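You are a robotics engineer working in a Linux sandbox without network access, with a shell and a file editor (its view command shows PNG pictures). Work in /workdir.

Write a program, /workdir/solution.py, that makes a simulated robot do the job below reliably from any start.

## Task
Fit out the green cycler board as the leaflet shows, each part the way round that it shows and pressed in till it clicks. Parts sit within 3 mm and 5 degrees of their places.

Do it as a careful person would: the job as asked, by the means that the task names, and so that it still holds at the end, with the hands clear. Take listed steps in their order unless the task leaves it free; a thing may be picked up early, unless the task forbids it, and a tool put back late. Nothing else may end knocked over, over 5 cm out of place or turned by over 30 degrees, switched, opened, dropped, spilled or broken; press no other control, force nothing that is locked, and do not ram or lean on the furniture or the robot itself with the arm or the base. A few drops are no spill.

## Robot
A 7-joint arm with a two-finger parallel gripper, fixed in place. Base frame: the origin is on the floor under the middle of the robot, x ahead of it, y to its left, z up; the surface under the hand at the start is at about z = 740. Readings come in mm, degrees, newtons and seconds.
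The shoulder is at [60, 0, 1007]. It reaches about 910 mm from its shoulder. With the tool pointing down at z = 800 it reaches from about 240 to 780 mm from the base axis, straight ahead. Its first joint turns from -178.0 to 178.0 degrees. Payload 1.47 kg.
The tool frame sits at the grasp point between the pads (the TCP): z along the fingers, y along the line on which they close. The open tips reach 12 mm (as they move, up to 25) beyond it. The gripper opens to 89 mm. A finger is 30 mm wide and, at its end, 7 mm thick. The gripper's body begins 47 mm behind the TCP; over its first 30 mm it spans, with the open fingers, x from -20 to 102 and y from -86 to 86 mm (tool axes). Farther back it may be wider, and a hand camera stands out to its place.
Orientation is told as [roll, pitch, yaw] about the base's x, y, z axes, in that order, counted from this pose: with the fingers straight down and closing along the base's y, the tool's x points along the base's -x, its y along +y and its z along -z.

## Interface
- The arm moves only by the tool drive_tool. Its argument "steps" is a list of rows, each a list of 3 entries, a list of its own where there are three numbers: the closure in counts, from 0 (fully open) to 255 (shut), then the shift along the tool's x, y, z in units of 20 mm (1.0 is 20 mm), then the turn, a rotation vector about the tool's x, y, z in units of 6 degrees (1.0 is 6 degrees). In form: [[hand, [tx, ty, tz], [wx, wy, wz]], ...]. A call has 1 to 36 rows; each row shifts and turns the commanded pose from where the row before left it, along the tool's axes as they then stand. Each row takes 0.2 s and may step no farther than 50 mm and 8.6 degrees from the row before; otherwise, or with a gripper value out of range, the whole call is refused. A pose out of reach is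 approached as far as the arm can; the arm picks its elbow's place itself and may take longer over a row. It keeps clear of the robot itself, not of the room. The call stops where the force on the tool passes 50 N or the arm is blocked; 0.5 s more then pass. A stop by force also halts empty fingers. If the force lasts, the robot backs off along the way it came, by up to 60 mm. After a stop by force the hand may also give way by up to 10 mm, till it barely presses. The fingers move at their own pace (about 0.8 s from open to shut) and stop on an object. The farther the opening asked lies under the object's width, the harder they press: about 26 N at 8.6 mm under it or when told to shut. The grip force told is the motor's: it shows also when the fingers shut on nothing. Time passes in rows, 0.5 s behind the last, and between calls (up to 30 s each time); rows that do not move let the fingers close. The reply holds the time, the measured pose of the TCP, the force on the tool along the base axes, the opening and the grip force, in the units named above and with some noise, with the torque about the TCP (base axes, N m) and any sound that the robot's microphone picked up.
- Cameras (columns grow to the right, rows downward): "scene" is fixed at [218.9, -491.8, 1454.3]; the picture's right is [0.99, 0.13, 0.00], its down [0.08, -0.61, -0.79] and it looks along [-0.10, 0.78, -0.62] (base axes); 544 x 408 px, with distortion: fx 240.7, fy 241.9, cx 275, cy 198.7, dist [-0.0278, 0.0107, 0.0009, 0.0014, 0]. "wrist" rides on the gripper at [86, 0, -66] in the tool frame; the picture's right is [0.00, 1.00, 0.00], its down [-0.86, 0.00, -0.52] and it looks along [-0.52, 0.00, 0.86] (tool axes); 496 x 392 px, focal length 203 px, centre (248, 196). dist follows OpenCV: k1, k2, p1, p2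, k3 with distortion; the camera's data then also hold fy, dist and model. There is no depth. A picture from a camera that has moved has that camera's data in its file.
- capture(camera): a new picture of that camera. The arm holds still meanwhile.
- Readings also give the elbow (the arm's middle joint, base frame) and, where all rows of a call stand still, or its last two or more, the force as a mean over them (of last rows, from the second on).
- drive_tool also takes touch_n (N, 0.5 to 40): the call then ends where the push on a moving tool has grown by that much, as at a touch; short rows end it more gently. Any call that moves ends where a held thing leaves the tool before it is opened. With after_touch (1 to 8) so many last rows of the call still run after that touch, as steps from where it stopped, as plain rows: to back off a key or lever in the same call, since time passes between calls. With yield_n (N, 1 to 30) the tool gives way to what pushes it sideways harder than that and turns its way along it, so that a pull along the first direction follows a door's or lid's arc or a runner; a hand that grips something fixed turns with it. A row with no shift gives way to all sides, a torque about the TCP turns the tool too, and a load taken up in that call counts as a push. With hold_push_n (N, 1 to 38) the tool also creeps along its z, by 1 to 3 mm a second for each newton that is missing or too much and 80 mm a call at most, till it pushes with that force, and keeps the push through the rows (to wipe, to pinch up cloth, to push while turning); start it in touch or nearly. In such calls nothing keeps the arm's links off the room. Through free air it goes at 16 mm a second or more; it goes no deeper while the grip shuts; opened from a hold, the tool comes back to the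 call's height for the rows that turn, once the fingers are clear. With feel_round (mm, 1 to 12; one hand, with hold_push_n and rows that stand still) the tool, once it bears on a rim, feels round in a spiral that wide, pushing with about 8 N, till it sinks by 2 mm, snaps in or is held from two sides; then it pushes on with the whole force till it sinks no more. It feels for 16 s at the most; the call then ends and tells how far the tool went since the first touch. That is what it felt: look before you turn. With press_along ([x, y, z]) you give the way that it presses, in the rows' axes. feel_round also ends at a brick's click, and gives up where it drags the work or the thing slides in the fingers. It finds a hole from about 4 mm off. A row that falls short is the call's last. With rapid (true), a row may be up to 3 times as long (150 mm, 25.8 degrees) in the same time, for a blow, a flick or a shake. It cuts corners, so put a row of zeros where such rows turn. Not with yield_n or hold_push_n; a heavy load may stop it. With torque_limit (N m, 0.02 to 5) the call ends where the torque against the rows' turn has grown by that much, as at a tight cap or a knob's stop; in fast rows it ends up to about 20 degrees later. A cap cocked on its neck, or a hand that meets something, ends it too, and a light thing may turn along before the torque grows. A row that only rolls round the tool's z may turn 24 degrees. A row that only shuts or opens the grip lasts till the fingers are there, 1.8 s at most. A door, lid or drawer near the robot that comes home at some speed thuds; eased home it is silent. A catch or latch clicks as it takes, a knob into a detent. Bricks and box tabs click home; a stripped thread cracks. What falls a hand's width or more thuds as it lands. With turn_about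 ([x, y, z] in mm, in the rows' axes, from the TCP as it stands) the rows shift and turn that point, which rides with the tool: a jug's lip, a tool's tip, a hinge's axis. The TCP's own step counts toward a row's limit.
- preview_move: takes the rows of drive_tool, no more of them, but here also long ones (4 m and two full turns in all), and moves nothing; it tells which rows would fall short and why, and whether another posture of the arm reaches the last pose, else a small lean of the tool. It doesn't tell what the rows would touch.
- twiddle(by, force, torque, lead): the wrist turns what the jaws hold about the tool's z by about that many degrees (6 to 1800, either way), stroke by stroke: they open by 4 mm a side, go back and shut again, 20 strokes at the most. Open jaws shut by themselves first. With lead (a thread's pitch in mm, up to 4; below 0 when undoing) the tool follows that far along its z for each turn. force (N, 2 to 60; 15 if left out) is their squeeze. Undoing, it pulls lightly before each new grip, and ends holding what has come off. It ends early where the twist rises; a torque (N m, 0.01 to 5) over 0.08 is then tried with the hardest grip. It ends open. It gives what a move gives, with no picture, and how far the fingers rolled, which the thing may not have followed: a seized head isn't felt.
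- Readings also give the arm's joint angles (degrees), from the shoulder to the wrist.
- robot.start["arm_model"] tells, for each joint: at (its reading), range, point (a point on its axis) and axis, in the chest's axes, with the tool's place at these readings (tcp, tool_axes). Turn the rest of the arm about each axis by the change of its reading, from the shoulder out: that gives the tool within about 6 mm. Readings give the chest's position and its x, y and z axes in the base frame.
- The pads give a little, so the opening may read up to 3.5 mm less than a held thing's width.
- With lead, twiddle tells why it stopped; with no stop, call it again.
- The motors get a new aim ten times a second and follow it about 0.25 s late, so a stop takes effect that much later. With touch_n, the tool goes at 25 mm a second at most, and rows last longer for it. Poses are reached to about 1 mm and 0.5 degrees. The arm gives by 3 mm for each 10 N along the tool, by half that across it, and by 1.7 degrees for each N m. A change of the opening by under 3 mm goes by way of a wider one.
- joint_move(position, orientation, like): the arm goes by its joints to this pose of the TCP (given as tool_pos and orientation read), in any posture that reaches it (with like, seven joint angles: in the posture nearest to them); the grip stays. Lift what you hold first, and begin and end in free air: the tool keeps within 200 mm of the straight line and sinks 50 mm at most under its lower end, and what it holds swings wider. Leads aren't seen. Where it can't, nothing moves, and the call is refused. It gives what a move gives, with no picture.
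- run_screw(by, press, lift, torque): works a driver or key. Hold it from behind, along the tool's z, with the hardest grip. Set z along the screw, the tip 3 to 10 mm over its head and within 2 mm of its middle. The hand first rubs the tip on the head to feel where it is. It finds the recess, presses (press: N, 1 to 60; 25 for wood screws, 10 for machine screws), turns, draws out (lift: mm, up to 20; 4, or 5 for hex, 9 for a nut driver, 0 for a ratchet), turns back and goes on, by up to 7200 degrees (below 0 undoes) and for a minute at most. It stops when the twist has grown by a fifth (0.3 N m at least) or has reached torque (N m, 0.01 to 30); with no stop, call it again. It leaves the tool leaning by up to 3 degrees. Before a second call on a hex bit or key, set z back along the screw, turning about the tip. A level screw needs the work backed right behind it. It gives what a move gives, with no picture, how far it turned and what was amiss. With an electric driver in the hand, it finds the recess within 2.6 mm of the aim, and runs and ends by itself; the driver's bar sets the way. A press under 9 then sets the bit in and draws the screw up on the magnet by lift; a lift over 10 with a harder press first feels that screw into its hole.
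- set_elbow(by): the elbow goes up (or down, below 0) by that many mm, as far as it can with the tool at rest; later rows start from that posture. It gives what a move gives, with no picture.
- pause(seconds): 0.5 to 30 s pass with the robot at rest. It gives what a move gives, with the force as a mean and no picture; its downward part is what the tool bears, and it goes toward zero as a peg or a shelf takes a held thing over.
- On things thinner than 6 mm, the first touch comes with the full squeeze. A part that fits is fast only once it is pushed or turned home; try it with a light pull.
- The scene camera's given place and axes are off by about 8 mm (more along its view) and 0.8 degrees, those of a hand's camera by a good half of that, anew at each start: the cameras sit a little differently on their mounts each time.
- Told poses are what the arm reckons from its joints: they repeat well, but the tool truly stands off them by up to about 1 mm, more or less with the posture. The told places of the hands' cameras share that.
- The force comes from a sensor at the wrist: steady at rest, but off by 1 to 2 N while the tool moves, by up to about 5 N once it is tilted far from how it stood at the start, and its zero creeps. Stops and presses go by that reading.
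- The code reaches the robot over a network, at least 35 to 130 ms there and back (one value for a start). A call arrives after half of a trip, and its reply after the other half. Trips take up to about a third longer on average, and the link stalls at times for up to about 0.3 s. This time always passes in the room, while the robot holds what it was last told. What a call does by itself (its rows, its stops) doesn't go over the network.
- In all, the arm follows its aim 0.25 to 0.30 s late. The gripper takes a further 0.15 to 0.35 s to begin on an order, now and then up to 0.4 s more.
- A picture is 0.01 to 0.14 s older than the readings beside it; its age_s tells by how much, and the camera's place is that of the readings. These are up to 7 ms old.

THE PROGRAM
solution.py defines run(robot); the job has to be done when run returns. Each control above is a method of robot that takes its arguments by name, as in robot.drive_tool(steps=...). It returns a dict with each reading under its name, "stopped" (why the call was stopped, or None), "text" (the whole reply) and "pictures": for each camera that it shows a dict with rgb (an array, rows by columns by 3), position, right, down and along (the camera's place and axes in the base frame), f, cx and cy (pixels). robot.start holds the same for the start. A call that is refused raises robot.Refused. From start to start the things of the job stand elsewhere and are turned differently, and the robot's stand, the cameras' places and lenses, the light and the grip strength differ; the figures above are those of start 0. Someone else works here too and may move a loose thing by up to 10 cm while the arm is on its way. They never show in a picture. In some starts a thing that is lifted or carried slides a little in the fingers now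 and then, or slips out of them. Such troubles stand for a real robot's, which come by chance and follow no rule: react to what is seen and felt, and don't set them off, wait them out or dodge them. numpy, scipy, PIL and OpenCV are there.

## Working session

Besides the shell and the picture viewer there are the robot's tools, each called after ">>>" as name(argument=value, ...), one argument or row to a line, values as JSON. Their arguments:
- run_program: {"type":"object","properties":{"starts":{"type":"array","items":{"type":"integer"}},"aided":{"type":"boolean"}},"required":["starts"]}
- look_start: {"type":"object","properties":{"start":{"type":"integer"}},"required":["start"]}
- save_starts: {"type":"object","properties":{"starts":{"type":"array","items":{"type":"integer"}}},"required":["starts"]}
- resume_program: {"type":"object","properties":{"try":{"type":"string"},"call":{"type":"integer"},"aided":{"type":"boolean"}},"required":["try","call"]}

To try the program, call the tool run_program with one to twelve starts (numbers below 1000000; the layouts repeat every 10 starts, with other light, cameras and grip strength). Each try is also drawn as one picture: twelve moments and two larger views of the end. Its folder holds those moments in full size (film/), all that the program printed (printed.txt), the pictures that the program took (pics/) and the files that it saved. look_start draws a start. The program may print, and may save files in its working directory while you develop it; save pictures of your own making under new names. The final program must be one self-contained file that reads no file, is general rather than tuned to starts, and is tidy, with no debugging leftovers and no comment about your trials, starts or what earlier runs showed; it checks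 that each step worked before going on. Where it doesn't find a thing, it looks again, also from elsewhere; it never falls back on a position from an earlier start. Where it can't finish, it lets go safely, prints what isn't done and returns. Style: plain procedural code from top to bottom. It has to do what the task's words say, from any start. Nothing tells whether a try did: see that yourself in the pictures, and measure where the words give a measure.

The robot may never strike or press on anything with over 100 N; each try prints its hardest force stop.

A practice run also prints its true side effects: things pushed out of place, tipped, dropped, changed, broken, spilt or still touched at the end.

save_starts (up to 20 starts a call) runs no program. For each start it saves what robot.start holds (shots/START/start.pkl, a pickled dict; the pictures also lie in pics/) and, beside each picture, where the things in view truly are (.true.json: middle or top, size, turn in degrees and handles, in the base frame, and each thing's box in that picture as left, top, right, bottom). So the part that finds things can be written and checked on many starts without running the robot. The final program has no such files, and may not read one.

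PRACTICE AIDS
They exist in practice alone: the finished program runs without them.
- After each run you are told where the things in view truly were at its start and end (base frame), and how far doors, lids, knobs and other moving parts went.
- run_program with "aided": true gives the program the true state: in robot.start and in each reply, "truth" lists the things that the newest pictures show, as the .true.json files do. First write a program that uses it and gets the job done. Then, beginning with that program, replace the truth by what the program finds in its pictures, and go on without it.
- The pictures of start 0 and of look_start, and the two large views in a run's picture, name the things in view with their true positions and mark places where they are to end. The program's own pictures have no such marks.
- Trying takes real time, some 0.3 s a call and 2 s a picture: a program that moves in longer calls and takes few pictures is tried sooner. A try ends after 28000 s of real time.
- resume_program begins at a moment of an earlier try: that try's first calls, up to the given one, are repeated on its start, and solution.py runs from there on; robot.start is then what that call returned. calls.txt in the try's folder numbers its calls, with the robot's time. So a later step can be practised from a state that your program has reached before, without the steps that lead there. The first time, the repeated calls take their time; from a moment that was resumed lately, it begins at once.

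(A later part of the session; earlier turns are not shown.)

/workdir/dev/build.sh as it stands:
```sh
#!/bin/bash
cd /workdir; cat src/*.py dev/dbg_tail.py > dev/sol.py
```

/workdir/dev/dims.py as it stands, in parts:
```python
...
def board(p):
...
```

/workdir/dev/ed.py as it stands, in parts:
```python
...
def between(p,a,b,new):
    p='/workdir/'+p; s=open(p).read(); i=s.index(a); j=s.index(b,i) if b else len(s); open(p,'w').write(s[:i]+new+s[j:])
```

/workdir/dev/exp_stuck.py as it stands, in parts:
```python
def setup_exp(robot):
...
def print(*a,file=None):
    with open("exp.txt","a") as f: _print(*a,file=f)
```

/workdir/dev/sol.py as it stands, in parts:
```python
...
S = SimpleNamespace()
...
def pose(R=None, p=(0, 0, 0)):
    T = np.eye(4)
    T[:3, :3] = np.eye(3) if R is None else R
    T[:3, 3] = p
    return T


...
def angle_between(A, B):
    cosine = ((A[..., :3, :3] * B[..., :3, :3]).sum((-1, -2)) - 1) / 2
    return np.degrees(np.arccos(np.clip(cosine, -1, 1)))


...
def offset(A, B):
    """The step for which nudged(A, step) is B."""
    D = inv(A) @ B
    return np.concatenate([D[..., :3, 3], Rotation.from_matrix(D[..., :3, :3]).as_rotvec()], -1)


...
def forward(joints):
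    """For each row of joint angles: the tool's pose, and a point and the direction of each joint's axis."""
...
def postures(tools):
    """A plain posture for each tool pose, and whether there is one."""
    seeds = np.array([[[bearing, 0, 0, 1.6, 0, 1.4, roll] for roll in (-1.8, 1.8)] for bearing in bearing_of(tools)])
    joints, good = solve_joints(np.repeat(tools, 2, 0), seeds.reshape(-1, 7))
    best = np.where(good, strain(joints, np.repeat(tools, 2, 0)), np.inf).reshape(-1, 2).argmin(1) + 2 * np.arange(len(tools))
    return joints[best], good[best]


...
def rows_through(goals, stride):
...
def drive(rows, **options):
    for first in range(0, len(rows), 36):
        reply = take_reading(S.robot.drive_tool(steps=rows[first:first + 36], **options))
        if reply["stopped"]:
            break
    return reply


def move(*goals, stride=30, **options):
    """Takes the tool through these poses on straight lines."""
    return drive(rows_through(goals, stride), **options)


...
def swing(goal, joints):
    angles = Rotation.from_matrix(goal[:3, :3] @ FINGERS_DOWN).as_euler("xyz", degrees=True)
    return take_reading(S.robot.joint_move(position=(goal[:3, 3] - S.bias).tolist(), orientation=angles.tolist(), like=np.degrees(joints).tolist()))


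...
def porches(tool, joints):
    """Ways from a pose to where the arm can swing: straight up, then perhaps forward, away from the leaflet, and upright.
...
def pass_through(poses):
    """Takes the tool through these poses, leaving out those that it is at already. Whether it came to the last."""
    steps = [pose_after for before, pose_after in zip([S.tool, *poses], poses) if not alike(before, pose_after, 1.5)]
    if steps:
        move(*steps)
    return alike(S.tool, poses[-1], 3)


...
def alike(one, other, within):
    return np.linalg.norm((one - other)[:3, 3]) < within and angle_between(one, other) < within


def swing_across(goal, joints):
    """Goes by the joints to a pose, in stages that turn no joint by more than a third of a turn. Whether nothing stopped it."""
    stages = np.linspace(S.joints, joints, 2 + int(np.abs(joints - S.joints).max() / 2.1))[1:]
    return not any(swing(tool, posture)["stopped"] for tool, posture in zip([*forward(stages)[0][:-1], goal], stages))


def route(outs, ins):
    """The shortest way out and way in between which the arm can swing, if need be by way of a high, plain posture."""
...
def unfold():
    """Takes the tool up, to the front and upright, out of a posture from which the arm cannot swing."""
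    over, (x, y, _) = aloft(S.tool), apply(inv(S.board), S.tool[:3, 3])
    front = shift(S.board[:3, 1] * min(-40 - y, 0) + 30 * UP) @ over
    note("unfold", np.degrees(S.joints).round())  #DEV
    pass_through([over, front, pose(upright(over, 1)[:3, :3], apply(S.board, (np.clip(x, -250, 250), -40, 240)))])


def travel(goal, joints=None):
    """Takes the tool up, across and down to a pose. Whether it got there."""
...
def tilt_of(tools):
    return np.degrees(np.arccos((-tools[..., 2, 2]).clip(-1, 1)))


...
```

```bash
cd /workdir; cat dev/lg.sh; ls runs | tail -30; dev/lg.sh 026 21 | cut -c1-200 | head -120
```

```text
#!/bin/bash
# compact log: lg.sh RUN START [from-regex]
cat /workdir/runs/$1_start$2/log.txt | grep -v "changed by as much\|sank and bears.* snap\| down \[\| board \[" | sed 's/\[ */[/g; s/  */ /g; s/\. / /g; s/\.\]/]/g; s/-0 /0 /g' | cut -c1-190
022_start42
022_start43
022_start46
022_start48
023_start20
023_start22
023_start24
023_start26
023_start27
023_start28
024_start27
025_start27
026_start20
026_start21
026_start23
026_start24
026_start29
027_start21
028_start1
029_start1
029_start11
029_start21
029_start31
029_start41
030_start1
030_start5
031_start1
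032_start1
032_start11
032_start21
 126 #20 stock 17 30 [-2.8 0.2 7.9 -0.3 -0.3 -0.7]
 126 #20 ==== step 0 blue relay
 126 #20 plan blue relay 0.6 seat [-152 -152 10] t0 y-151 tilt 0.0 0.0 [37 37] carry 0.3 press 0.6
 164 #21 track [0.3 -0.2 0 0.2] c1.08 e0.62
 164 #21 refit blue relay 5 [-151 -152 10] t1 y-151 c0.96 e0.63 lead 0.31
 188 #22 in hand [0 -0.4 0 ] c0.79 e0.59 [-3.9 0.2 4 ] c0.77 e0.60 [-1.6 -0.2 1.1] c0.85 e0.84 0.3 0 
 196 #22 touch [0.5 -0.2 4.9 -0.1 0.2 -0.1] [0.6 0.6 -2.9] 0
 199 #22 felt [0.5 -0.4 -0.8 0.1 0.2 -0.1] [-0.2 -0.5 0 ] 1
 204 #23 standing [0.1 -0.1 -0.4 0 ] c0.90 e0.75
 204 #23 ==== step 1 grey relay
 204 #23 plan grey relay 0.8 seat [-389 -105 10] t1 y-130 tilt 1.0 0.0 [37 37] carry 0.5 press 0.8
 210 #24 track [-0.2 0 -0.2 0.7] c1.18 e0.66
 210 #24 refit grey relay 5 [-389 -105 10] t1 y-130 c1.04 e0.67 lead 0.21
 229 #25 in hand [0.1 -0.3 0.1] c0.71 e0.70 [-2.4 -0.2 4 ] c0.69 e0.47 [1.6 -0.2 -0.4] c0.76 e0.62 1.2 0 
 236 #25 touch [0.7 -0.4 7.8 0.1 0.2 0.3] [-1.4 -1.4 -0.3] 0
 239 #25 felt [0.7 -0.5 -0.6 0.3 0.2 -0.3] [-0.5 -1 -0.9] 1
 245 #26 standing [-0.1 -0.3 -0.1 -0.1] c0.84 e0.79
 245 #26 ==== step 2 grey relay
 245 #26 plan grey relay 0.6 seat [-67 -172 10] t1 y-143 tilt 1.0 0.0 [37 37] carry 0.3 press 0.6
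 249 #27 track [0.3 -0.6 0.2 0.4] c1.17 e0.74
 249 #27 refit grey relay 5 [-66 -171 10] t0 y-141 c0.96 e0.68 lead 0.20
 269 #28 in hand [-0.1 0.1 0 ] c0.64 e0.59 [-3.8 0.4 4 ] c0.63 e0.45 [-1.6 0.2 1.5] c0.71 e0.75 0.5 0 
 276 #28 touch [0.5 -0.2 8.8 0.2 -0.3 -0.4] [-0.6 -1 -0.1] 0
 280 #28 felt [0 -0.3 -0.5 0.2 -1.3 -0.3] [0.1 -0.8 -0.1] 1
 286 #29 standing [0.1 -0.2 -0.6 -0.2] c0.66 e0.71
 286 #29 ==== step 3 blue relay
 286 #29 plan blue relay 1.0 seat [-369 143 10] t1 y79 tilt 11.0 10.0 [37 37] carry 0.4 press 0.7
 295 #30 track [0 -0.1 -0.1 0.7] c1.04 e0.75
 295 #30 refit blue relay 5 [-369 143 10] t1 y78 c0.94 e0.70 lead 0.32
 314 #31 in hand [-0.4 0.1 -0.2] c1.03 e0.61 [-3.5 0.2 4 ] c0.61 e0.28 [-6.9 -0.1 3.6] c1.13 e0.38 0.5 1 
 322 #31 touch [0.5 -0.1 5.2 -0.1 -0.1 -0.1] [0.2 0.1 -1.5] 0
 325 #31 felt [0.1 -0.6 -0.3 0.4 -0.3 -0.1] [-0.3 -0.5 -0.6] 1
 330 #32 standing [0 0.1 0 0 ] c0.94 e0.83
 330 #32 ==== step 4 red fuse
 330 #32 plan red fuse 11.5 seat [-20 -107 5] t90 y-45 tilt 60.0 30.0 [34 39] carry 1.7 press 4.5
 342 #33 track [-0.8 0.1 0 0.3] c0.93 e0.73
 342 #33 refit red fuse 5 [-20 -107 5] t91 y135 c0.75 e0.67 lead 0.57
 365 #34 in hand [-0.1 0.2 0 ] c1.46 e0.51 [-4.3 0.3 4 ] c1.50 e0.82 [-2.2 0.3 1.8] c1.44 e0.86 0.3 0 
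 373 #34 touch [0.4 -0.1 6.9 0.1 -0.2 0.2] [-0.4 -0.5 -0.9] 0
 376 #34 felt [0.4 -0.9 0.7 1.1 -0.1 0.4] [0.1 -0.9 0.2] 1
 381 #35 standing [0 0 0.3 -180 ] c0.77 e0.83
 381 #35 ==== step 5 yellow fuse
 381 #35 plan yellow fuse 12.4 seat [-72 -89 8] t99 y19 tilt 60.0 40.0 [39 39] carry 2.2 press 5.8
 392 #36 track [-0.7 -0.3 -0.1 0.8] c0.86 e0.77
 392 #36 refit yellow fuse 5 [-72 -90 8] t99 y19 c0.86 e0.68 lead 0.39
 402 #36 lifted [-3 -2.9 0 ] 29.2 [-0.4 -1.2 -0.2]
 406 #36 refused 45 0 [31 10 -13 163 -40 -44 -86] [38 4 -6 157 -23 -22 -168]
 407 #36 refused 0 19 [31 9 -13 163 -40 -43 -85] [47 2 -16 161 -24 -23 -168]
 407 #36 refused 0 100 [31 9 -13 163 -40 -43 -85] [133 -12 -97 144 -30 17 -164]
 407 #36 refused 0 119 [31 9 -13 163 -40 -43 -85] [116 -10 -80 148 -24 15 -168]
 411 #36 refused 200 200 high [57 30 -27 99 -164 -55 57] [-21 19 63 126 -23 48 -168]
 412 #36 refused 0 219 [58 30 -29 98 -164 -56 57] [141 -42 -94 127 -50 61 -149]
 412 #36 no way [-56 -70 120] t180 y-168 [-75 -31 80] t140 y-90
 412 #36 refused 0 0 [58 30 -29 98 -164 -56 57] [18 1 0 135 0 44 -129]
 412 #36 refused 0 4 [58 30 -29 98 -164 -56 57] [17 1 0 136 0 44 -129]
 412 #36 unfold [58 30 -29 98 -164 -56 57]
 415 #36 no way [-56 -39 240] t180 y-168 [84 -116 120] t180 y-168
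 427 #36 lost yellow fuse [-56 -40 46] t40 y102
 446 #39 plan yellow fuse 18.3 rest [-56 -37 25] t91 y-68 tilt 18.0 0.0 [48 42] carry 2.9 press inf
 452 #40 track [0 0 0.3 0.9] c0.81 e0.64
 452 #40 refit yellow fuse 4 [-56 -37 25] t91 y-68 c0.94 e0.68 lead 0.45
 464 #40 shut 21.2 31.9 [-0.2 -0.5 2.6]
 474 #41 refit yellow fuse 1 [-60 -36 27] t106 y-82 c0.96 e0.66 lead 0.13
 483 #42 refit yellow fuse 2 [-61 -36 26] t107 y97 c0.92 e0.60 lead 0.42
 483 #42 plan yellow fuse 19.9 rest [-61 -36 26] t107 y97 tilt 47.0 30.0 [43 39] carry 3.5 press 11.6
 491 #43 track [-0.1 -0.4 0.2 0.5] c1.01 e0.70
 497 #43 shut 30.4 28.8 [-0.2 -0.9 1.4]
 512 #44 in hand [0 -0.7 0 ] c0.80 e0.42 [-4 -0.1 3.9] c0.83 e0.34 [-6.2 0.3 4.5] c0.90 e0.51 0.5 0 
 520 #45 track [-0.5 0.1 0 0.6] c1.06 e0.72
 520 #45 plan yellow fuse 10.2 seat [-266 -8 21] t90 y-89 tilt 60.0 30.0 [39 39] carry 2.0 press 5.4
 526 #46 track [-0.8 0.4 -0.2 0.8] c0.94 e0.74
 550 #47 in hand [0 0 0] c1.46 e0.56 [-3.8 0.2 4 ] c1.49 e0.72 [-1 0.1 1.2] c1.46 e0.80 0.5 0 
 554 #47 touch [0.1 -0.5 7.7 0.2 0 0 ] [0 -0.6 -1.7] 0
 559 #47 felt [0.4 -0.8 0.3 1.6 0.2 0.1] [-0.3 -1.3 1 ] 1
 564 #48 standing [0 0 0.2 -180 ] c0.89 e0.84
 564 #48 ==== step 6 blue fuse
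 564 #48 plan blue fuse 16.2 rest [-166 4 8] t97 y-123 tilt 37.0 30.0 [43 39] carry 2.4 press 7.6
 578 #49 track [-0.2 -0.1 0 0.3] c0.88 e0.72
 578 #49 refit blue fuse 5 [-166 3 9] t96 y-123 c0.80 e0.67 lead 0.44
 585 #49 shut 30.0 28.8 [0.4 -1.1 0.5]
 588 #49 lifted [-3.1 3.2 0 ] 29.2 [0 -1 -0.5]
 592 #50 in hand [0 0.2 0 ] c0.58 e0.27 [-2.8 0.3 3.9] c0.66 e0.56 [-3.4 0.2 4.1] c0.78 e0.65 1.1 0 
 600 #51 track [0.9 1 0 1.1] c0.93 e0.73
 600 #51 plan blue fuse 7.8 seat [-266 -7 21] t90 y-91 tilt 60.0 30.0 [39 39] carry 2.0 press 5.4
 605 #52 track [-0.2 0.5 -0.2 0.7] c0.85 e0.78
 621 #53 in hand [0 -0.2 0 ] c1.46 e0.51 [-4.2 -0.1 4 ] c1.48 e0.70 [-1.2 -0.1 0.9] c1.46 e0.70 0.3 0 
 628 #53 touch [0.5 0 7.5 -0.1 0.1 0.1] [0.9 -0.3 -2.5] 0
 632 #53 felt [0.4 -1.3 0.1 2.1 -0.1 0.5] [0.8 -0.4 -0.6] 1
 637 #54 standing [0.1 0 0 -180 ] c0.78 e0.89
 637 #54 ==== step 7 green fuse
 637 #54 plan green fuse 15.6 rest [-276 113 5] t91 y-68 tilt 2.0 0.0 [37 42] carry 3.1 press inf
 647 #55 track [-0.1 0 -0.3 0.8] c0.88 e0.74
 647 #55 refit green fuse 5 [-276 113 5] t91 y-67 c0.83 e0.70 lead 0.62
 662 #56 in hand [0.1 0.5 0.1] c0.63 e0.69 [-4.6 0.4 3.9] c0.69 e0.74 [-4.1 0.4 3.4] c0.69 e0.75 0.1 1 
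 671 #57 track [-0.4 0.3 -0.3 0.6] c0.68 e0.74
 671 #57 plan green fuse 7.8 seat [-333 -38 21] t90 y-60 tilt 60.0 30.0 [39 39] carry 2.0 press 5.4
 680 #58 track [0.4 0 -0.1 0.4] c0.91 e0.78
 702 #59 in hand [0 -0.1 0 ] c1.47 e0.63 [-4.5 0 4 ] c1.54 e0.74 [-3.9 -0.1 4.7] c1.46 e0.75 0.1 0 
 710 #59 touch [0.5 -0.3 5.3 0 0 0 ] [0.1 -1.3 -1.5] 0
 713 #59 felt [0.6 -1.3 -0.7 2 0 0.1] [-0.9 -1.3 0.4] 1
 719 #60 standing [0.2 0 -0.1 -180 ] c0.96 e0.81
 719 #60 ==== step 8 terminal block
 719 #60 plan terminal block 0.8 seat [50 -137 8] t1 y-27 tilt 1.0 0.0 [27 27] carry 0.4 press 0.8
 726 #61 track [0.4 0.1 -0.3 0.3] c0.98 e0.67
 726 #61 refit terminal block 5 [50 -137 8] t1 y-26 c0.79 e0.60 lead 0.44
 743 #62 in hand [0 -0.2 0 ] c0.63 e0.57 [-4.2 0 4 ] c0.68 e0.51 [-2.8 0 2.2] c0.68 e0.67 0.1 0 
 751 #62 touch [0.2 0.7 0.2 0.2 0.2 -0.1] [-0.2 -1.2 1.9] 0
 754 #62 pushed [0.1 0.4 -1 0.1 0 0.1] [0.3 -1 1.5] 1
 759 #63 standing [0 0 -0.3 0 ] c0.75 e0.77
 759 #63 ==== step 9 terminal block
 759 #63 plan terminal block 0.8 seat [125 -124 8] t1 y-101 tilt 1.0 0.0 [27 27] carry 0.4 press 0.8
 766 #64 track [0.1 -0.2 0 0.6] c0.91 e0.70
 766 #64 refit terminal block 5 [125 -124 8] t0 y-102 c0.84 e0.70 lead 0.48
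 783 #65 in hand [-0.1 0.2 0 ] c0.20 e0.61 [-4 0.4 4 ] c0.22 e0.59 [-1.9 0.3 1.5] c0.18 e0.72 0.3 0 
 792 #65 touch [0.5 -0.4 -1 -0.1 0.1 -0.1] [0.9 -0.9 -2.2] 1
 797 #66 standing [0 0 -0.3 0 ] c0.92 e0.69
 797 #66 ==== step 10 terminal block
 797 #66 plan terminal block 0.8 seat [-7 -169 8] t1 y-100 tilt 1.0 0.0 [27 27] carry 0.4 press 0.8
 803 #67 track [0.1 -0.4 0 0.6] c0.91 e0.75
 803 #67 refit terminal block 5 [-7 -169 8] t1 y-101 c0.81 e0.64 lead 0.45
```

```bash
cd /workdir; ls runs/026_start21; grep -n -i "joint_move" runs/026_start21/calls.txt | awk -F: '$1>180 && $1<300' | cut -c1-260 | head -30; grep -h -c refused runs/02[2-6]*/log.txt | tr '\n' ' '; grep -h refused runs/02[3-6]*/log.txt | cut -c1-200
```

```text
calls.txt
film
film.png
log.txt
out.pkl
pics
printed.txt
solution.py
185:185 311.6 s joint_move
202:202 337.0 s joint_move
203:203 339.4 s joint_move
218:218 361.4 s joint_move
235:235 387.3 s joint_move
236:236 389.4 s joint_move
247:247 406.2 s joint_move
256:256 429.3 s joint_move
257:257 431.8 s joint_move
260:260 436.9 s joint_move
261:261 439.9 s joint_move
264:264 443.2 s joint_move
265:265 445.3 s joint_move
268:268 449.2 s joint_move
285:285 472.3 s joint_move
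290:290 478.3 s joint_move
291:291 480.8 s joint_move
296:296 488.3 s joint_move
0 2 2 0 0 6 12 40 0 53 16 0 2 8 0 0 4  488 #54 refused 120 0 [ 58.   4.   7. 136. 139. -16.  58.]
 489 #54 refused 138 0 [ 58.   4.   7. 136. 139. -16.  58.]
 491 #54 refused 0 145 [ -6. -20.  61. 147.  29.  31. 168.]
 492 #54 refused 45 100 [-15. -16.  72. 149.  29.  24. 168.]
 493 #54 refused 0 220 [-31. -20.  84. 139.  27.  47. 168.]
 494 #54 refused 18 220 [-31. -20.  84. 139.  27.  47. 168.]
 454 #45 refused 0 100 [ 45. -27.  51. 174.  42.   1.   2.]
 455 #45 refused 23 100 [ 45. -27.  51. 174.  42.   1.   2.]
 478 #46 refused 45 45 [  94.   -8.  -59.  151.  -23.    4. -168.]
 478 #46 refused 45 66 [  77.  -10.  -42.  155.  -24.    3. -168.]
 480 #46 refused 100 100 [ -39.   11.   77.  140.  -23.   24. -168.]
 482 #46 refused 0 236 [  74.  -24.  -39.  156.  -25.   30. -168.]
 482 #46 refused 0 245 [ -29.   18.   73.  124.  -22.   52. -168.]
 484 #46 refused 45 245 [ -29.   18.   73.  124.  -22.   52. -168.]
 484 #46 refused 0 100 [ 25. -10.   0. 157.  68.  15. -92.]
 484 #46 refused 0 120 [  19.  -25.   -6.  164.  103.   35. -132.]
 484 #46 refused 0 145 [ 24. -16.  -0. 159.  54.  18. -78.]
 486 #46 refused 100 45 [  17.  -14.   -7.  163.  114.   40. -147.]
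 389 #39 refused 0 90 [  15.  -18.   15.  159. -125.  -15.  -66.]
 390 #39 refused 11 90 [  15.  -18.   15.  159. -125.  -15.  -66.]
 392 #39 refused 45 145 [  75.  -13.  -30.  150.  -14.   27. -168.]
 392 #39 refused 56 145 [  75.  -13.  -30.  150.  -14.   27. -168.]
 394 #39 refused 0 220 [ 117.  -10.  -70.  141.  -14.   43. -168.]
 395 #39 refused 11 220 [ 117.  -10.  -70.  141.  -14.   43. -168.]
 420 #42 refused 0 90 [  56.  -28.  -27.  174.  -68.    4. -130.]
 420 #42 refused 0 120 [  57.  -24.  -12.  158.  -18.   15. -165.]
 421 #42 refused 45 145 [  73.  -13.  -27.  150.  -13.   27. -168.]
 422 #42 refused 55 145 [  73.  -13.  -27.  150.  -13.   27. -168.]
 424 #42 refused 0 265 [ 101.  -12.  -53.  139.  -13.   48. -168.]
 424 #42 refused 10 265 [ 101.  -12.  -53.  139.  -13.   48. -168.]
 470 #46 refused 120 0 [ 48.   7.   1. 171.   4. -48.  -0.]
 470 #46 refused 120 17 [ 48.   6.   2. 174.   5. -50.  -0.]
 538 #52 refused 0 100 [  99.  -13.  -63.  150.  -24.   23. -168.]
 540 #52 refused 11 100 [  99.  -13.  -63.  150.  -24.   23. -168.]
 540 #52 refused 0 120 [  65.  -26.  -30.  157.  -26.   17. -168.]
 542 #52 refused 11 120 [  65.  -26.  -30.  157.  -26.   17. -168.]
 543 #52 refused 0 200 [ 132.  -16.  -91.  137.  -23.   45. -168.]
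 544 #52 refused 11 200 [ 132.  -16.  -91.  137.  -23.   45. -168.]
 546 #52 refused 115 120 [  57.   23.  -12.  108.   52.   92. -140.]
 547 #52 refused 190 45 [  57.   28.  -12.  109.   54.   89. -145.]
 549 #52 refused 45 220 [  64.    8.   -7.  116.   32.   69. -123.]
 550 #52 refused 120 145 [  65.   13.   -7.  119.   34.   63. -128.]
 552 #52 refused 0 320 [ 72.   2.  -1. 122.   0.  56. -95.]
 552 #52 refused 0 345 [ 73.  -2.  -1. 127.  -0.  55. -93.]
 637 #59 refused 0 100 [  99.  -13.  -63.  150.  -25.   23. -168.]
 638 #59 refused 10 100 [  99.  -13.  -63.  150.  -25.   23. -168.]
 639 #59 refused 0 120 [  65.  -26.  -30.  157.  -26.   17. -168.]
 640 #59 refused 10 120 [  65.  -26.  -30.  157.  -26.   17. -168.]
 641 #59 refused 0 200 [ 131.  -16.  -91.  137.  -23.   46. -168.]
 642 #59 refused 10 200 [ 131.  -16.  -91.  137.  -23.   46. -168.]
 644 #59 refused 116 120 [  57.   23.  -12.  108.   53.   92. -140.]
 645 #59 refused 191 45 [  57.   28.  -12.  109.   54.   89. -145.]
 647 #59 refused 45 220 [  64.    9.   -7.  116.   32.   69. -123.]
 649 #59 refused 120 145 [  65.   13.   -7.  119.   34.   63. -128.]
 651 #59 refused 0 320 [ 71.   2.  -1. 122.   0.  56. -95.]
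 651 #59 refused 1 320 [ 71.   2.  -1. 122.   0.  56. -95.]
 706 #63 refused 45 120 [ 36. -18.  -9. 171. -29. -24.  14.]
 708 #63 refused 120 45 [ 35.  -2.  -4. 171. -17. -39.   4.]
 639 #55 refused 45 45 [104. -11.  13. 161. -90.  53. 143.]
 704 #59 refused 0 0 [ 113.    6.  -76.  137. -141.  -15.  -42.]
 704 #59 refused 1 0 [ 113.    6.  -76.  137. -141.  -15.  -42.]
 704 #59 refused 0 145 [  75.  -13.  -30.  149.  -14.   27. -168.]
 704 #59 refused 1 145 [  75.  -13.  -30.  149.  -14.   27. -168.]
 704 #59 refused 0 200 [ 139.   -9.  -92.  137.  -14.   43. -168.]
 704 #59 refused 1 200 [ 139.   -9.  -92.  137.  -14.   43. -168.]
 734 #62 refused 0 90 [  56.  -28.  -27.  174.  -65.    5. -132.]
 734 #62 refused 1 90 [  56.  -28.  -27.  174.  -65.    5. -132.]
 734 #62 refused 0 145 [  74.  -13.  -29.  149.  -14.   28. -168.]
 734 #62 refused 1 145 [  74.  -13.  -29.  149.  -14.   28. -168.]
 734 #62 refused 0 220 [ 117.  -10.  -71.  141.  -13.   43. -168.]
 734 #62 refused 1 220 [ 117.  -10.  -71.  141.  -13.   43. -168.]
 773 #65 refused 45 120 [ 47. -19.   2. 173.   5. -24.  -2.]
 773 #65 refused 47 120 [ 47. -19.   2. 173.   5. -24.  -2.]
 858 #71 refused 0 100 [  99.  -13.  -62.  150.  -24.   23. -168.]
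 858 #71 refused 1 100 [  99.  -13.  -62.  150.  -24.   23. -168.]
 858 #71 refused 0 120 [  64.  -25.  -29.  158.  -25.   16. -168.]
 858 #71 refused 1 120 [  64.  -25.  -29.  158.  -25.   16. -168.]
 858 #71 refused 0 200 [ 132.  -17.  -92.  136.  -24.   46. -167.]
 858 #71 refused 1 200 [ 132.  -17.  -92.  136.  -24.   46. -167.]
 889 #74 refused 0 100 [ 100.  -13.  -64.  150.  -24.   23. -168.]
 889 #74 refused 1 100 [ 100.  -13.  -64.  150.  -24.   23. -168.]
 891 #74 refused 45 65 [  60.  -20.  -29.  164.  -27.    5. -168.]
 891 #74 refused 46 65 [  60.  -20.  -29.  164.  -27.    5. -168.]
 893 #74 refused 0 200 [ 132.  -19.  -92.  136.  -26.   47. -165.]
 893 #74 refused 1 200 [ 132.  -19.  -92.  136.  -26.   47. -165.]
1302 #92 refused 45 20 [ 28.  -7.   3. 154.  66.   8. 103.]
1304 #92 refused 0 90 [ 24. -20.   2. 167.  64.  11. 101.]
1306 #92 refused 45 165 [ 25. -10.  -0. 148.  11.  29. 151.]
1308 #92 refused 0 220 [ 25. -12.  -0. 141.   8.  38. 154.]
1309 #92 refused 45 245 [ 27.   1.  -0. 131.  -0.  48. 162.]
1309 #92 refused 45 265 [ 25.  -2.   0. 135.   0.  48. 161.]
1312 #92 refused 45 120 [ 78.  19.  12. 113. -62.  82. 135.]
1315 #92 refused 45 121 [ 78.  19.  12. 114. -62.  82. 135.]
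1317 #92 refused 100 145 [ 70.  14.   7. 119. -39.  55. 117.]
1317 #92 refused 100 146 [ 70.  14.   7. 119. -39.  55. 117.]
1320 #92 refused 45 245 [ 63.  12.   2. 118.  -1.  50.  81.]
1320 #92 refused 45 246 [ 63.  12.   2. 119.  -1.  50.  81.]
1370 #96 refused 45 100 [  26.   11.  -12.  125. -146.  -27.  -59.]
1370 #96 refused 45 117 [  25.    8.  -13.  128. -145.  -27.  -62.]
1372 #96 refused 0 200 [ 124.  -42.  -91.  129.  -50.   62. -162.]
1372 #96 refused 0 217 [ 119.  -34.  -89.  133.  -43.   56. -167.]
1374 #96 refused 120 120 [  15.   -6.  -16.  154.  -77.  -33. -139.]
1376 #96 refused 245 0 [  20.   11.  -16.  160.  -48.  -46. -168.]
1409 #99 refused 0 0 [ 29.  -3.   2. 151.  63.   8. 105.]
1411 #99 refused 13 0 [ 29.  -3.   2. 151.  63.   8. 105.]
1412 #99 refused 0 165 [ 25. -10.  -0. 148.  11.  29. 150.]
1414 #99 refused 45 120 [ 25.  -6.  -0. 149.  13.  23. 148.]
1416 #99 refused 0 245 [ 27.   1.  -0. 131.  -0.  48. 162.]
1417 #99 refused 13 245 [ 27.   1.  -0. 131.  -0.  48. 162.]
1533 #112 refused 0 0 [  25.   -3.   -1.  151.  133.   22. -149.]
1534 #112 refused 11 0 [  25.   -3.   -1.  151.  133.   22. -149.]
 637 #79 refused 0 23 [ 20.  -3.  30. 156.  17.  -4. 168.]
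 638 #79 refused 9 23 [ 20.  -3.  30. 156.  17.  -4. 168.]
 639 #79 refused 0 123 [-32.  -8.  80. 145.  18.  23. 168.]
 640 #79 refused 9 123 [-32.  -8.  80. 145.  18.  23. 168.]
 642 #79 refused 0 293 [-13. -14.  59. 145.  17.  43. 168.]
 643 #79 refused 9 293 [-13. -14.  59. 145.  17.  43. 168.]
 810 #92 refused 0 65 [  83.  -11.  -49.  154.  -25.    4. -168.]
 810 #92 refused 0 90 [  27.   -4.   -3.  145. -136.  -15.  -62.]
 812 #92 refused 120 100 [ -40.   12.   78.  140.  -24.   25. -168.]
 814 #92 refused 0 235 [  76.  -24.  -41.  155.  -26.   31. -168.]
 816 #92 refused 120 220 [ -30.   17.   72.  130.  -23.   47. -168.]
 818 #92 refused 45 320 [ -41.   19.   86.  120.  -22.   61. -168.]
 850 #95 refused 0 132 [-55. -23.  75. 174. -44. -53.  32.]
 852 #95 refused 45 120 [ 36.  -7.  -5. 161. -25. -25.  13.]
1393 #114 refused 0 45 [ 52.   9.  -7. 139. -75. -20.  52.]
1395 #114 refused 45 45 [ 52.   9.  -7. 139. -75. -20.  52.]
 490 #49 refused 120 0  [ 74.  24.  10. 104.  46.  49. 104.] [ 59.   3.   7. 137. 135. -16.  62.]
 490 #49 refused 0 19  [ 74.  24.  10. 104.  46.  49. 104.] [ 62.  -0.   7. 142. 130. -15.  70.]
 406 #36 refused 45 0  [ 31.  10. -13. 163. -40. -44. -86.] [  38.    4.   -6.  157.  -23.  -22. -168.]
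 407 #36 refused 0 19  [ 31.   9. -13. 163. -40. -43. -85.] [  47.    2.  -16.  161.  -24.  -23. -168.]
 407 #36 refused 0 100  [ 31.   9. -13. 163. -40. -43. -85.] [ 133.  -12.  -97.  144.  -30.   17. -164.]
 407 #36 refused 0 119  [ 31.   9. -13. 163. -40. -43. -85.] [ 116.  -10.  -80.  148.  -24.   15. -168.]
 411 #36 refused 200 200 high [  57.   30.  -27.   99. -164.  -55.   57.] [ -21.   19.   63.  126.  -23.   48. -168.]
 412 #36 refused 0 219  [  58.   30.  -29.   98. -164.  -56.   57.] [ 141.  -42.  -94.  127.  -50.   61. -149.]
 412 #36 refused 0 0  [  58.   30.  -29.   98. -164.  -56.   57.] [  18.    1.    0.  135.   -0.   44. -129.]
 412 #36 refused 0 4  [  58.   30.  -29.   98. -164.  -56.   57.] [  17.    1.    0.  136.   -0.   44. -129.]
 543 #47 refused 45 0  [ 50.   6. -18. 164.  -8. -33.  54.] [ 37.  -6.   4. 154.  64.   3. 112.]
 544 #47 refused 0 20  [ 50.   3. -18. 164.  -7. -31.  53.] [ 36.  -9.   4. 158.  66.   3. 110.]
 544 #47 refused 0 145  [ 50.   3. -18. 164.  -7. -31.  53.] [ 31. -10.   1. 147.   8.  28. 160.]
 546 #47 refused 45 100  [ 50.  -6. -16. 165.  -2. -23.  48.] [ 32.  -5.   0. 149.   9.  22. 159.]
```

```bash
cd /workdir; sed -n 233,256p runs/026_start21/calls.txt; cat dev/exp_stuck.py | head -60; cat dev/ex.sh; cat dev/dry.py
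```

```text
233 381.2 s capture
234 385.1 s drive_tool
235 387.3 s joint_move
236 389.4 s joint_move
237 390.7 s drive_tool
238 391.5 s drive_tool
239 391.7 s capture
240 393.8 s drive_tool
241 394.9 s drive_tool
242 396.5 s drive_tool
243 398.0 s drive_tool
244 399.0 s drive_tool
245 401.7 s drive_tool
246 403.4 s drive_tool
247 406.2 s joint_move
248 407.4 s drive_tool
249 410.6 s drive_tool
250 411.8 s drive_tool
251 414.8 s drive_tool
252 422.3 s drive_tool
253 423.5 s drive_tool
254 424.6 s drive_tool
255 426.6 s drive_tool
256 429.3 s joint_move
def setup_exp(robot):
    global B, C, T0, rest, pic, go, truth
    vars(S).update(robot=robot, arm=read_arm(robot.start), bias=np.zeros(3), pictures=0, closure=0, latched=0, jolts=0, mount=np.eye(4), loose=[], fitted=[], held=None)
    _take(robot.start)
    B=turn("z",-45)[:3,:3]; C=[None]; T0=np.eye(4)
    def rest(tag,t=0.6):
        r = take_reading(robot.pause(seconds=t)); print(tag, ((S.tool[:3,3]-T0[:3,3])@B).round(1), "F",(S.force@B).round(1), "M",np.array2string(np.array(r["ft_torque"])@B,precision=2), S.opening, r.get("heard") or "")
    def pic(n,names=("conv","knob")):
        r=robot.capture(camera="wrist"); cv2.imwrite(f"p{n}.png", r["pictures"]["wrist"]["rgb"][:,:,::-1])
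        print("   truth",[(e["name"][:5],e["centre"],e.get("yaw"),e.get("tilt")) for e in r.get("truth") or [] if any(k in e["name"] for k in names)])
    def go(T,st=4,**o):
        k=S.tool; S.tool=C[0] if C[0] is not None else k; rows=rows_through([T],st); S.tool=k; r=drive(rows+still(1),**o); C[0]=T
        if r["stopped"]: print(r["stopped"]); C[0]=S.tool
        if "left the tool" in str(r["stopped"]): pic(99); raise SystemExit
def approach(T,opening):
    aim_opening(opening); H=shift(0,0,70)@T
    hi=shift(0,0,230)@T; hi[:2,3]*=0.8
    for G in (hi,H):
        q,ok=postures(G[None]); swing(G,q[0])
    move(shift(0,0,25)@T); settle(shift(0,0,25)@T); C[0]=shift(0,0,25)@T
def which():
    import os
    for n in range(99):
        try: os.mkdir(f"/tmp/explock/{n}"); return n
        except FileExistsError: pass
_print=print
def print(*a,file=None):
    with open("exp.txt","a") as f: _print(*a,file=f)
#!/bin/bash
for d in /workdir/runs/$1*; do echo "## $d"; sed "s/\.0\b//g; s/\[ */[/g; s/  */ /g" $d/exp.txt | paste -sd'\n' | sed ':a;N;$!ba;s/\n truth/ truth/g' | cut -c1-200; done
# dry run of planner + travel on stored worlds
import sys; sys.path.insert(0,'/workdir/dev')
from off import *
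class R: Refused=ValueError
def fmove(*goals,**k):
    for g in goals:
        for T in nudged(S.tool,np.linspace(0,1,5)[1:,None]*offset(S.tool,g)):
            q,ok=solve_joints(T[None],S.joints[None],8); S.joints=q[0]
        S.tool=g
    return {"stopped":None}
def fswing(g,q): S.tool=g; S.joints=q; return {"stopped":None}
sol.move=fmove; sol.swing=fswing
_tr=sol.travel
def travel(goal):
    q0,T0=S.joints.copy(),S.tool.copy(); ok=_tr(goal)
    if not ok:
        q=postures(goal[None]); outs,ins=porches(T0,q0),porches(goal,q[0][0])
        print('  FAIL from',spot(T0),np.degrees(q0).round(),'to',spot(goal),np.degrees(q[0][0]).round(),q[1],len(outs),len(ins),'selfok',sum(can_swing(o.joints,o.joints) for o in outs),sum(can_swing(o.joints,o.joints) for o in ins),'now',spot(S.tool),np.degrees(S.joints).round())
        S.joints=q[0][0]; S.tool=goal
    return ok
msgs=[]; sol.note=lambda *a: msgs.append(" ".join(map(str,a[:3])))
for L in map(int,sys.argv[1:]):
    world(L); S.robot=R; S.opening=40; S.closure=130; S.joints=S.arm.at.copy(); S.tool=S.arm.tool.copy(); out=[]; t0=time.time()
    for shape,at in STEPS:
        seat=S.board@shift(at); part=[p for p in S.loose if p.shape is shape][0]; line=[]
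        for k in range(4):
            plan=plan_move(part,seat,[o for o in S.loose if o is not part])
            if plan is None: line.append('NOPLAN'); break
            g=S.grips[shape.name].tools[plan.number]; S.held=None; S.opening=plan.openings[0]; aim_opening(S.opening); msgs.clear()
            a=travel(raised(plan.pick,40)); fmove(plan.pick); S.held=part; S.load=inv(g); S.opening=S.grips[shape.name].widths[plan.number]; S.closure=255
            b=travel(shift(0,0,25)@plan.place); fmove(plan.place); S.held=None
            line.append('%.0f%s%.0f/%.0f%s'%(plan.cost,'s' if plan.seated else 'r',tilt_of(plan.pick),tilt_of(plan.place),'' if a and b else ' FAIL%d%d'%(a,b))+''.join('('+m[4:]+')' for m in msgs if m[:3]=='way' and sum(map(float,m.split()[1:3]))>150))
            part.pose=plan.place@inv(g)
            if plan.seated: break
        part.pose=seat; S.loose=[o for o in S.loose if o is not part]; S.fitted.append(part); lay_ground()
        out.append(shape.name[0]+shape.name.split()[-1][0]+':'+','.join(line))
    print(L,' '.join(out),'%.0fs'%(time.time()-t0),flush=True)
import resource; print('peak MB',resource.getrusage(resource.RUSAGE_SELF).ru_maxrss//1024)
```

```bash
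cd /workdir
dev/build.sh; cat > /tmp/exp.py <<'E'
def run(robot):
    setup_exp(robot); S.closure=255; S.now=0
    print("q",np.degrees(S.joints).round(),S.opening,S.tool[:3,3].round())
    def tryq(tag,q):
        q=np.radians(q); T=forward(q[None])[0][0]
        try:
            r=swing(T,q); print(tag,"ok",np.degrees(S.joints).round(),r["stopped"],S.opening); return True
        except robot.Refused as e:
            print(tag,"REF",T[:3,3].round(),tilt_of(T).round(),str(e)[:300]); return False
    def prev(tag,q):
        q=np.radians(q); Ts=forward(np.linspace(S.joints,q,9)[1:])[0]
        rows=[r for r in rows_through(Ts,40) if any(r[1]) or any(r[2])]
        r=robot.preview_move(steps=rows[:36]); print(tag,len(rows),{k:v for k,v in r.items() if k not in("pictures","truth")})
        return rows
    q0=np.degrees(S.joints)
    tryq("same",q0)
    tryq("small",q0+[3,0,0,0,0,0,0])
    q=np.array([38,4,-6,157,-23,-22,-168.])
    prev("prev",q)
    for t in (0.25,0.5,0.75,0.9,0.95,1):
        tryq("t%.2f"%t,q0+(q-q0)*t)
    rows=prev("prev2",q)
    r=drive(rows); print("drove",np.degrees(S.joints).round(),r["stopped"],offset(S.tool,forward(np.radians(q)[None])[0][0]).round(2))
    for qq in ([47,2,-16,161,-24,-23,-168],[47,2,-16,161,-24,-23,-160],[47,2,-16,155,-24,-23,-160],[18,1,0,135,0,44,-129]):
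        tryq("x",np.array(qq,float))
E
cat dev/sol.py dev/exp_stuck.py /tmp/exp.py > solution.py
```

```text
(no output)
```

>>> resume_program(
  try="026_start21",
  call=246,
  aided=true,
)

```text
start 21: the program ran to its end; ended at 419 s after 15 calls; force stops 0; side effects: cycler fuse is still touched; picture: runs/033_start21/film.png
truly, at the start (base frame, mm): blue relay middle [334.0, 633.0, 758.0], turned 33.0 degrees; red fuse middle [397.0, 209.0, 744.0], turned -90.0 degrees; terminal block middle [775.0, 19.0, 753.0], turned -172.0 degrees; grey relay middle [145.0, 472.0, 758.0], turned -175.0 degrees; yellow fuse middle [377.0, 254.0, 748.0], turned -26.0 degrees; terminal block middle [369.0, 157.0, 753.0], turned -145.0 degrees; grey relay middle [325.0, 197.0, 758.0], turned 172.0 degrees; blue fuse middle [377.0, 395.0, 748.0], turned -168.0 degrees; terminal block middle [431.0, 139.0, 753.0], turned -72.0 degrees; blue relay middle [279.0, 271.0, 758.0], turned 164.0 degrees; green fuse middle [384.0, 544.0, 744.0], turned -112.0 degrees; terminal block middle [493.0, 94.0, 753.0], turned -147.0 degrees; converter module middle [781.0, 95.0, 760.0], turned -131.0 degrees; display module middle [508.0, 16.0, 750.0], turned -59.0 degrees; red knob middle [698.0, -6.0, 765.0], turned -10.0 degrees; white knob middle [665.0, -25.0, 765.0], turned -27.0 degrees
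truly, at the end (base frame, mm): blue relay middle [542.0, 285.0, 776.0], turned -45.0 degrees; red fuse middle [399.0, 354.0, 774.0], turned 135.0 degrees; terminal block middle [775.0, 19.0, 753.0], turned -172.0 degrees; grey relay middle [471.0, 356.0, 776.0], turned -46.0 degrees; yellow fuse middle [460.0, 324.0, 872.0], turned 129.0 degrees; terminal block middle [369.0, 157.0, 753.0], turned -145.0 degrees; grey relay middle [507.0, 320.0, 776.0], turned -46.0 degrees; blue fuse middle [377.0, 395.0, 748.0], turned -168.0 degrees; terminal block middle [431.0, 139.0, 753.0], turned -72.0 degrees; blue relay middle [436.0, 391.0, 776.0], turned -45.0 degrees; green fuse middle [384.0, 544.0, 744.0], turned -112.0 degrees; terminal block middle [493.0, 94.0, 753.0], turned -147.0 degrees; converter module middle [781.0, 95.0, 760.0], turned -131.0 degrees; display module middle [508.0, 16.0, 750.0], turned -59.0 degrees; red knob middle [698.0, -6.0, 765.0], turned -10.0 degrees; white knob middle [665.0, -25.0, 765.0], turned -27.0 degrees
```

```bash
cd /workdir; cat runs/033_start21/exp.txt | cut -c1-600
```

```text
q [ 19.  15. -14. 170. -55. -65.  -5.] 29.2 [360. 230. 874.]
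same ok [ 19.  15. -14. 170. -55. -65.  -5.] None 29.2
small ok [ 20.  15. -12. 170. -55. -65.  -5.] None 29.2
prev 24 {'stopped': None, 'text': 'every row is in reach', 'every row is in reach': ''}
t0.25 ok [ 23.  12. -11. 167. -47. -54. -46.] None 29.2
t0.50 ok [ 31.   9. -13. 163. -40. -44. -86.] None 29.2
t0.75 ok [  39.    7.  -15.  160.  -34.  -33. -125.] None 29.2
t0.90 ok [  45.    5.  -16.  158.  -27.  -27. -150.] None 29.2
t0.95 ok [  46.    5.  -16.  157.  -27.  -24. -157.] None 29.2
t1.00 ok [  48.    4.  -17.  157.  -25.  -22. -166.] None 29.2
prev2 8 {'stopped': None, 'text': 'every row is in reach', 'every row is in reach': ''}
drove [  48.    4.  -17.  157.  -25.  -22. -166.] None [-0.1 -0.4  0.  -0.   0.  -0. ]
x ok [  48.    2.  -17.  161.  -24.  -24. -168.] None 29.2
x ok [  48.    2.  -17.  161.  -24.  -23. -160.] None 29.2
x ok [  48.    2.  -16.  155.  -24.  -23. -160.] None 29.2
x REF [466. 132. 860.] 0.0 it found no way there; nothing moved
```

```bash
cd /workdir; cat > /tmp/e.py <<'E'
import sys; sys.path.insert(0,'dev')
from ed import *
between('src/h_room.py','def swing_across(','def route(','''def swing_across(goal, joints):
    """Goes by the joints to a pose, in shorter stages where a long one is refused, and by rows where a short one is. Whether it got there."""
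    left = 1 + int(np.abs(joints - S.joints).max() / 2.1)
    while left:
        posture = S.joints + (joints - S.joints) / left
        tool = goal if left == 1 else forward(posture[None])[0][0]
        try:
            stopped = swing(tool, posture)["stopped"]
        except S.robot.Refused:
            note("refused", left, np.degrees(S.joints).round(), np.degrees(posture).round())  #DEV
            if np.abs(posture - S.joints).max() > 0.3 and left < 16:
                left *= 2
                continue
            stopped = move(tool, stride=5, touch_n=12)["stopped"] or not can_swing(S.joints, joints)
        if stopped:
            return False
        left -= 1
    return True


''')
between('src/h_room.py','def travel(','    note("no way"','''def travel(goal, joints=None):
    """Takes the tool up, across and down to a pose. Whether it got there."""
    if np.linalg.norm((S.tool - goal)[:2, 3]) < 12 and angle_between(S.tool, goal) < 12:
        return pass_through([goal])
    ins = porches(goal, postures(goal[None])[0][0] if joints is None else joints)
    for _ in range(5 if ins else 0):
        outs = porches(S.tool, S.joints)
        for out in outs:
            out.joints = S.joints if alike(out.poses[-1], S.tool, 2) else out.joints
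        way = route(outs, ins)
        if way is None and S.tool[2, 3] < S.board[2, 3] + 220:
            unfold()
            continue
        if way is None or not pass_through(way[0].poses):
            break
        out, high, into = way
        if can_swing(S.joints, [*high, into.joints][0]):
            arrived = all(swing_across(forward(posture[None])[0][0], posture) for posture in high) and swing_across(into.poses[-1], into.joints)
            if out.length + into.length > 200 or high or np.abs(S.joints - into.joints).max() > 0.3: note("way", round(out.length), round(into.length), "high" * len(high), np.degrees(S.joints - into.joints).round())  #DEV
            return arrived and pass_through([*into.poses[::-1], goal])
''')
E
cat dev/ed.py; python /tmp/e.py; sed -n '/^def swing_across/,$p' src/h_room.py | head -90; dev/build.sh
cat > /tmp/exp.py <<'E'
def run(robot):
    global can_swing, note
    setup_exp(robot); S.closure=255; S.now=0
    can_swing=lambda a,b: True
    note=lambda *a: print(*a)
    print("q",np.degrees(S.joints).round(),S.opening,S.tool[:3,3].round())
    for qq in ([38,4,-6,157,-23,-22,-168],[18,1,0,135,0,44,-129],[47,2,-16,161,-24,-23,-168],[58,30,-29,98,-164,-56,57],[18,1,0,135,0,44,-129],[37,-6,4,154,64,3,112],[50,6,-18,164,-8,-33,54],[31,-10,1,147,8,28,160]):
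        q=np.radians(qq); T=forward(q[None])[0][0]
        Ts=forward(np.linspace(S.joints,q,30))[0]
        if Ts[:,2,3].min()<830: print("skip low",qq,Ts[:,2,3].min().round()); continue
        ok=swing_across(T,q); print("->",qq,ok,np.degrees(S.joints).round(),S.now,S.opening, "z",Ts[[0,-1],2,3].round(),Ts[:,2,3].min().round(),"tilt",tilt_of(Ts[[0,-1]]).round(),tilt_of(Ts).max().round())
E
cat dev/sol.py dev/exp_stuck.py /tmp/exp.py > solution.py
```

```text
def sub(p,a,b):
    p='/workdir/'+p; s=open(p).read(); assert s.count(a)==1,(p,a,s.count(a)); open(p,'w').write(s.replace(a,b))
def between(p,a,b,new):
    p='/workdir/'+p; s=open(p).read(); i=s.index(a); j=s.index(b,i) if b else len(s); open(p,'w').write(s[:i]+new+s[j:])
def swing_across(goal, joints):
    """Goes by the joints to a pose, in shorter stages where a long one is refused, and by rows where a short one is. Whether it got there."""
    left = 1 + int(np.abs(joints - S.joints).max() / 2.1)
    while left:
        posture = S.joints + (joints - S.joints) / left
        tool = goal if left == 1 else forward(posture[None])[0][0]
        try:
            stopped = swing(tool, posture)["stopped"]
        except S.robot.Refused:
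            note("refused", left, np.degrees(S.joints).round(), np.degrees(posture).round())  #DEV
            if np.abs(posture - S.joints).max() > 0.3 and left < 16:
                left *= 2
                continue
            stopped = move(tool, stride=5, touch_n=12)["stopped"] or not can_swing(S.joints, joints)
        if stopped:
            return False
        left -= 1
    return True


def route(outs, ins):
    """The shortest way out and way in between which the arm can swing, if need be by way of a high, plain posture."""
    pairs = sorted(itertools.product(outs, ins), key=lambda pair: pair[0].length + pair[1].length)
    for out, into in pairs:
        if out.length + into.length < 330 and can_swing(out.joints, into.joints):
            return out, [], into
    if pairs:
        ends = np.array([end.joints for end in pairs[0]])
        high = np.r_[bearing_of(forward(ends)[0]).mean(), np.radians((-15, 0, 115, 0, 80)), ends[:, 6].mean()]
        out, into = (next((end for end in sorted(some, key=lambda end: end.length) if can_swing(end.joints, high)), None) for some in (outs, ins))
        if out and into:
            return out, [high], into
    return None


def unfold():
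    """Takes the tool up, to the front and upright, out of a posture from which the arm cannot swing."""
    over, (x, y, _) = aloft(S.tool), apply(inv(S.board), S.tool[:3, 3])
    front = shift(S.board[:3, 1] * min(-40 - y, 0) + 30 * UP) @ over
    note("unfold", np.degrees(S.joints).round())  #DEV
    pass_through([over, front, pose(upright(over, 1)[:3, :3], apply(S.board, (np.clip(x, -250, 250), -40, 240)))])


def travel(goal, joints=None):
    """Takes the tool up, across and down to a pose. Whether it got there."""
    if np.linalg.norm((S.tool - goal)[:2, 3]) < 12 and angle_between(S.tool, goal) < 12:
        return pass_through([goal])
    ins = porches(goal, postures(goal[None])[0][0] if joints is None else joints)
    for _ in range(5 if ins else 0):
        outs = porches(S.tool, S.joints)
        for out in outs:
            out.joints = S.joints if alike(out.poses[-1], S.tool, 2) else out.joints
        way = route(outs, ins)
        if way is None and S.tool[2, 3] < S.board[2, 3] + 220:
            unfold()
            continue
        if way is None or not pass_through(way[0].poses):
            break
        out, high, into = way
        if can_swing(S.joints, [*high, into.joints][0]):
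            arrived = all(swing_across(forward(posture[None])[0][0], posture) for posture in high) and swing_across(into.poses[-1], into.joints)
            if out.length + into.length > 200 or high or np.abs(S.joints - into.joints).max() > 0.3: note("way", round(out.length), round(into.length), "high" * len(high), np.degrees(S.joints - into.joints).round())  #DEV
            return arrived and pass_through([*into.poses[::-1], goal])
    note("no way", spot(S.tool), spot(goal))  #DEV
    return False
```

>>> resume_program(
  try="026_start21",
  call=246,
  aided=true,
)

```text
start 21: the program ran to its end; ended at 451 s after 38 calls; force stops 0; side effects: cycler fuse is still touched; picture: runs/034_start21/film.png
truly, at the start (base frame, mm): blue relay middle [334.0, 633.0, 758.0], turned 33.0 degrees; red fuse middle [397.0, 209.0, 744.0], turned -90.0 degrees; terminal block middle [775.0, 19.0, 753.0], turned -172.0 degrees; grey relay middle [145.0, 472.0, 758.0], turned -175.0 degrees; yellow fuse middle [377.0, 254.0, 748.0], turned -26.0 degrees; terminal block middle [369.0, 157.0, 753.0], turned -145.0 degrees; grey relay middle [325.0, 197.0, 758.0], turned 172.0 degrees; blue fuse middle [377.0, 395.0, 748.0], turned -168.0 degrees; terminal block middle [431.0, 139.0, 753.0], turned -72.0 degrees; blue relay middle [279.0, 271.0, 758.0], turned 164.0 degrees; green fuse middle [384.0, 544.0, 744.0], turned -112.0 degrees; terminal block middle [493.0, 94.0, 753.0], turned -147.0 degrees; converter module middle [781.0, 95.0, 760.0], turned -131.0 degrees; display module middle [508.0, 16.0, 750.0], turned -59.0 degrees; red knob middle [698.0, -6.0, 765.0], turned -10.0 degrees; white knob middle [665.0, -25.0, 765.0], turned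 -27.0 degrees
truly, at the end (base frame, mm): blue relay middle [542.0, 285.0, 776.0], turned -45.0 degrees; red fuse middle [399.0, 354.0, 774.0], turned 135.0 degrees; terminal block middle [775.0, 19.0, 753.0], turned -172.0 degrees; grey relay middle [471.0, 356.0, 776.0], turned -46.0 degrees; yellow fuse middle [429.0, 241.0, 860.0], turned 135.0 degrees; terminal block middle [369.0, 157.0, 753.0], turned -145.0 degrees; grey relay middle [507.0, 320.0, 776.0], turned -46.0 degrees; blue fuse middle [377.0, 395.0, 748.0], turned -168.0 degrees; terminal block middle [431.0, 139.0, 753.0], turned -72.0 degrees; blue relay middle [436.0, 391.0, 776.0], turned -45.0 degrees; green fuse middle [384.0, 544.0, 744.0], turned -112.0 degrees; terminal block middle [493.0, 94.0, 753.0], turned -147.0 degrees; converter module middle [781.0, 95.0, 760.0], turned -131.0 degrees; display module middle [508.0, 16.0, 750.0], turned -59.0 degrees; red knob middle [698.0, -6.0, 765.0], turned -10.0 degrees; white knob middle [665.0, -25.0, 765.0], turned -27.0 degrees
```

```bash
cd /workdir; sed 's/\[ */[/g; s/  */ /g; s/\. / /g' runs/034_start21/exp.txt | cut -c1-200
```

```text
q [19 15 -14 170 -55 -65 -5.] 29.2 [360 230 874.]
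refused 1 [31 10 -13 163 -40 -44 -86.] [38 4 -6 157 -23 -22 -168.]
-> [38, 4, -6, 157, -23, -22, -168] True [49 4 -17 157 -24 -22 -166.] 409.6 29.2 z [873 856.] 851.0 tilt [60 40.] 60.0
refused 1 [49 4 -17 157 -24 -22 -166.] [18 1 0 135 0 44 -129.]
-> [18, 1, 0, 135, 0, 44, -129] True [36 1 -18 135 0 44 -129.] 412.7 29.2 z [856 860.] 841.0 tilt [40 0.] 40.0
refused 1 [36 1 -18 135 0 44 -129.] [47 2 -16 161 -24 -23 -168.]
-> [47, 2, -16, 161, -24, -23, -168] True [42 2 -11 161 -24 -22 -168.] 416.0 29.2 z [859 849.] 836.0 tilt [0 39.] 39.0
refused 2 [42 2 -11 161 -24 -22 -168.] [50 16 -20 129 -94 -39 -56.]
-> [58, 30, -29, 98, -164, -56, 57] True [59 30 -30 98 -163 -56 56.] 423.8 29.2 z [850 863.] 850.0 tilt [39 1.] 49.0
refused 2 [59 30 -30 98 -163 -56 56.] [38 16 -15 117 -82 -6 -36.]
refused 3 [49 23 -23 107 -123 -31 10.] [39 16 -15 116 -82 -6 -36.]
-> [18, 1, 0, 135, 0, 44, -129] True [17 1 1 135 -0 44 -129.] 433.7 29.2 z [862 860.] 859.0 tilt [1 0.] 49.0
-> [37, -6, 4, 154, 64, 3, 112] True [34 -6 6 154 65 3 111.] 440.5 29.2 z [860 857.] 857.0 tilt [0 31.] 31.0
refused 1 [34 -6 6 154 65 3 111.] [50 6 -18 164 -8 -33 54.]
refused 2 [34 -6 6 154 65 3 111.] [42 0 -6 159 28 -15 83.]
-> [50, 6, -18, 164, -8, -33, 54] True [47 6 -15 164 -8 -33 54.] 445.7 29.2 z [857 841.] 841.0 tilt [31 43.] 43.0
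refused 1 [47 6 -15 164 -8 -33 54.] [31 -10 1 147 8 28 160.]
refused 2 [47 6 -15 164 -8 -33 54.] [39 -2 -7 156 -0 -2 107.]
-> [31, -10, 1, 147, 8, 28, 160] True [31 -10 0 147 8 28 160.] 451.4 29.2 z [842 889.] 842.0 tilt [43 16.] 43.0
```

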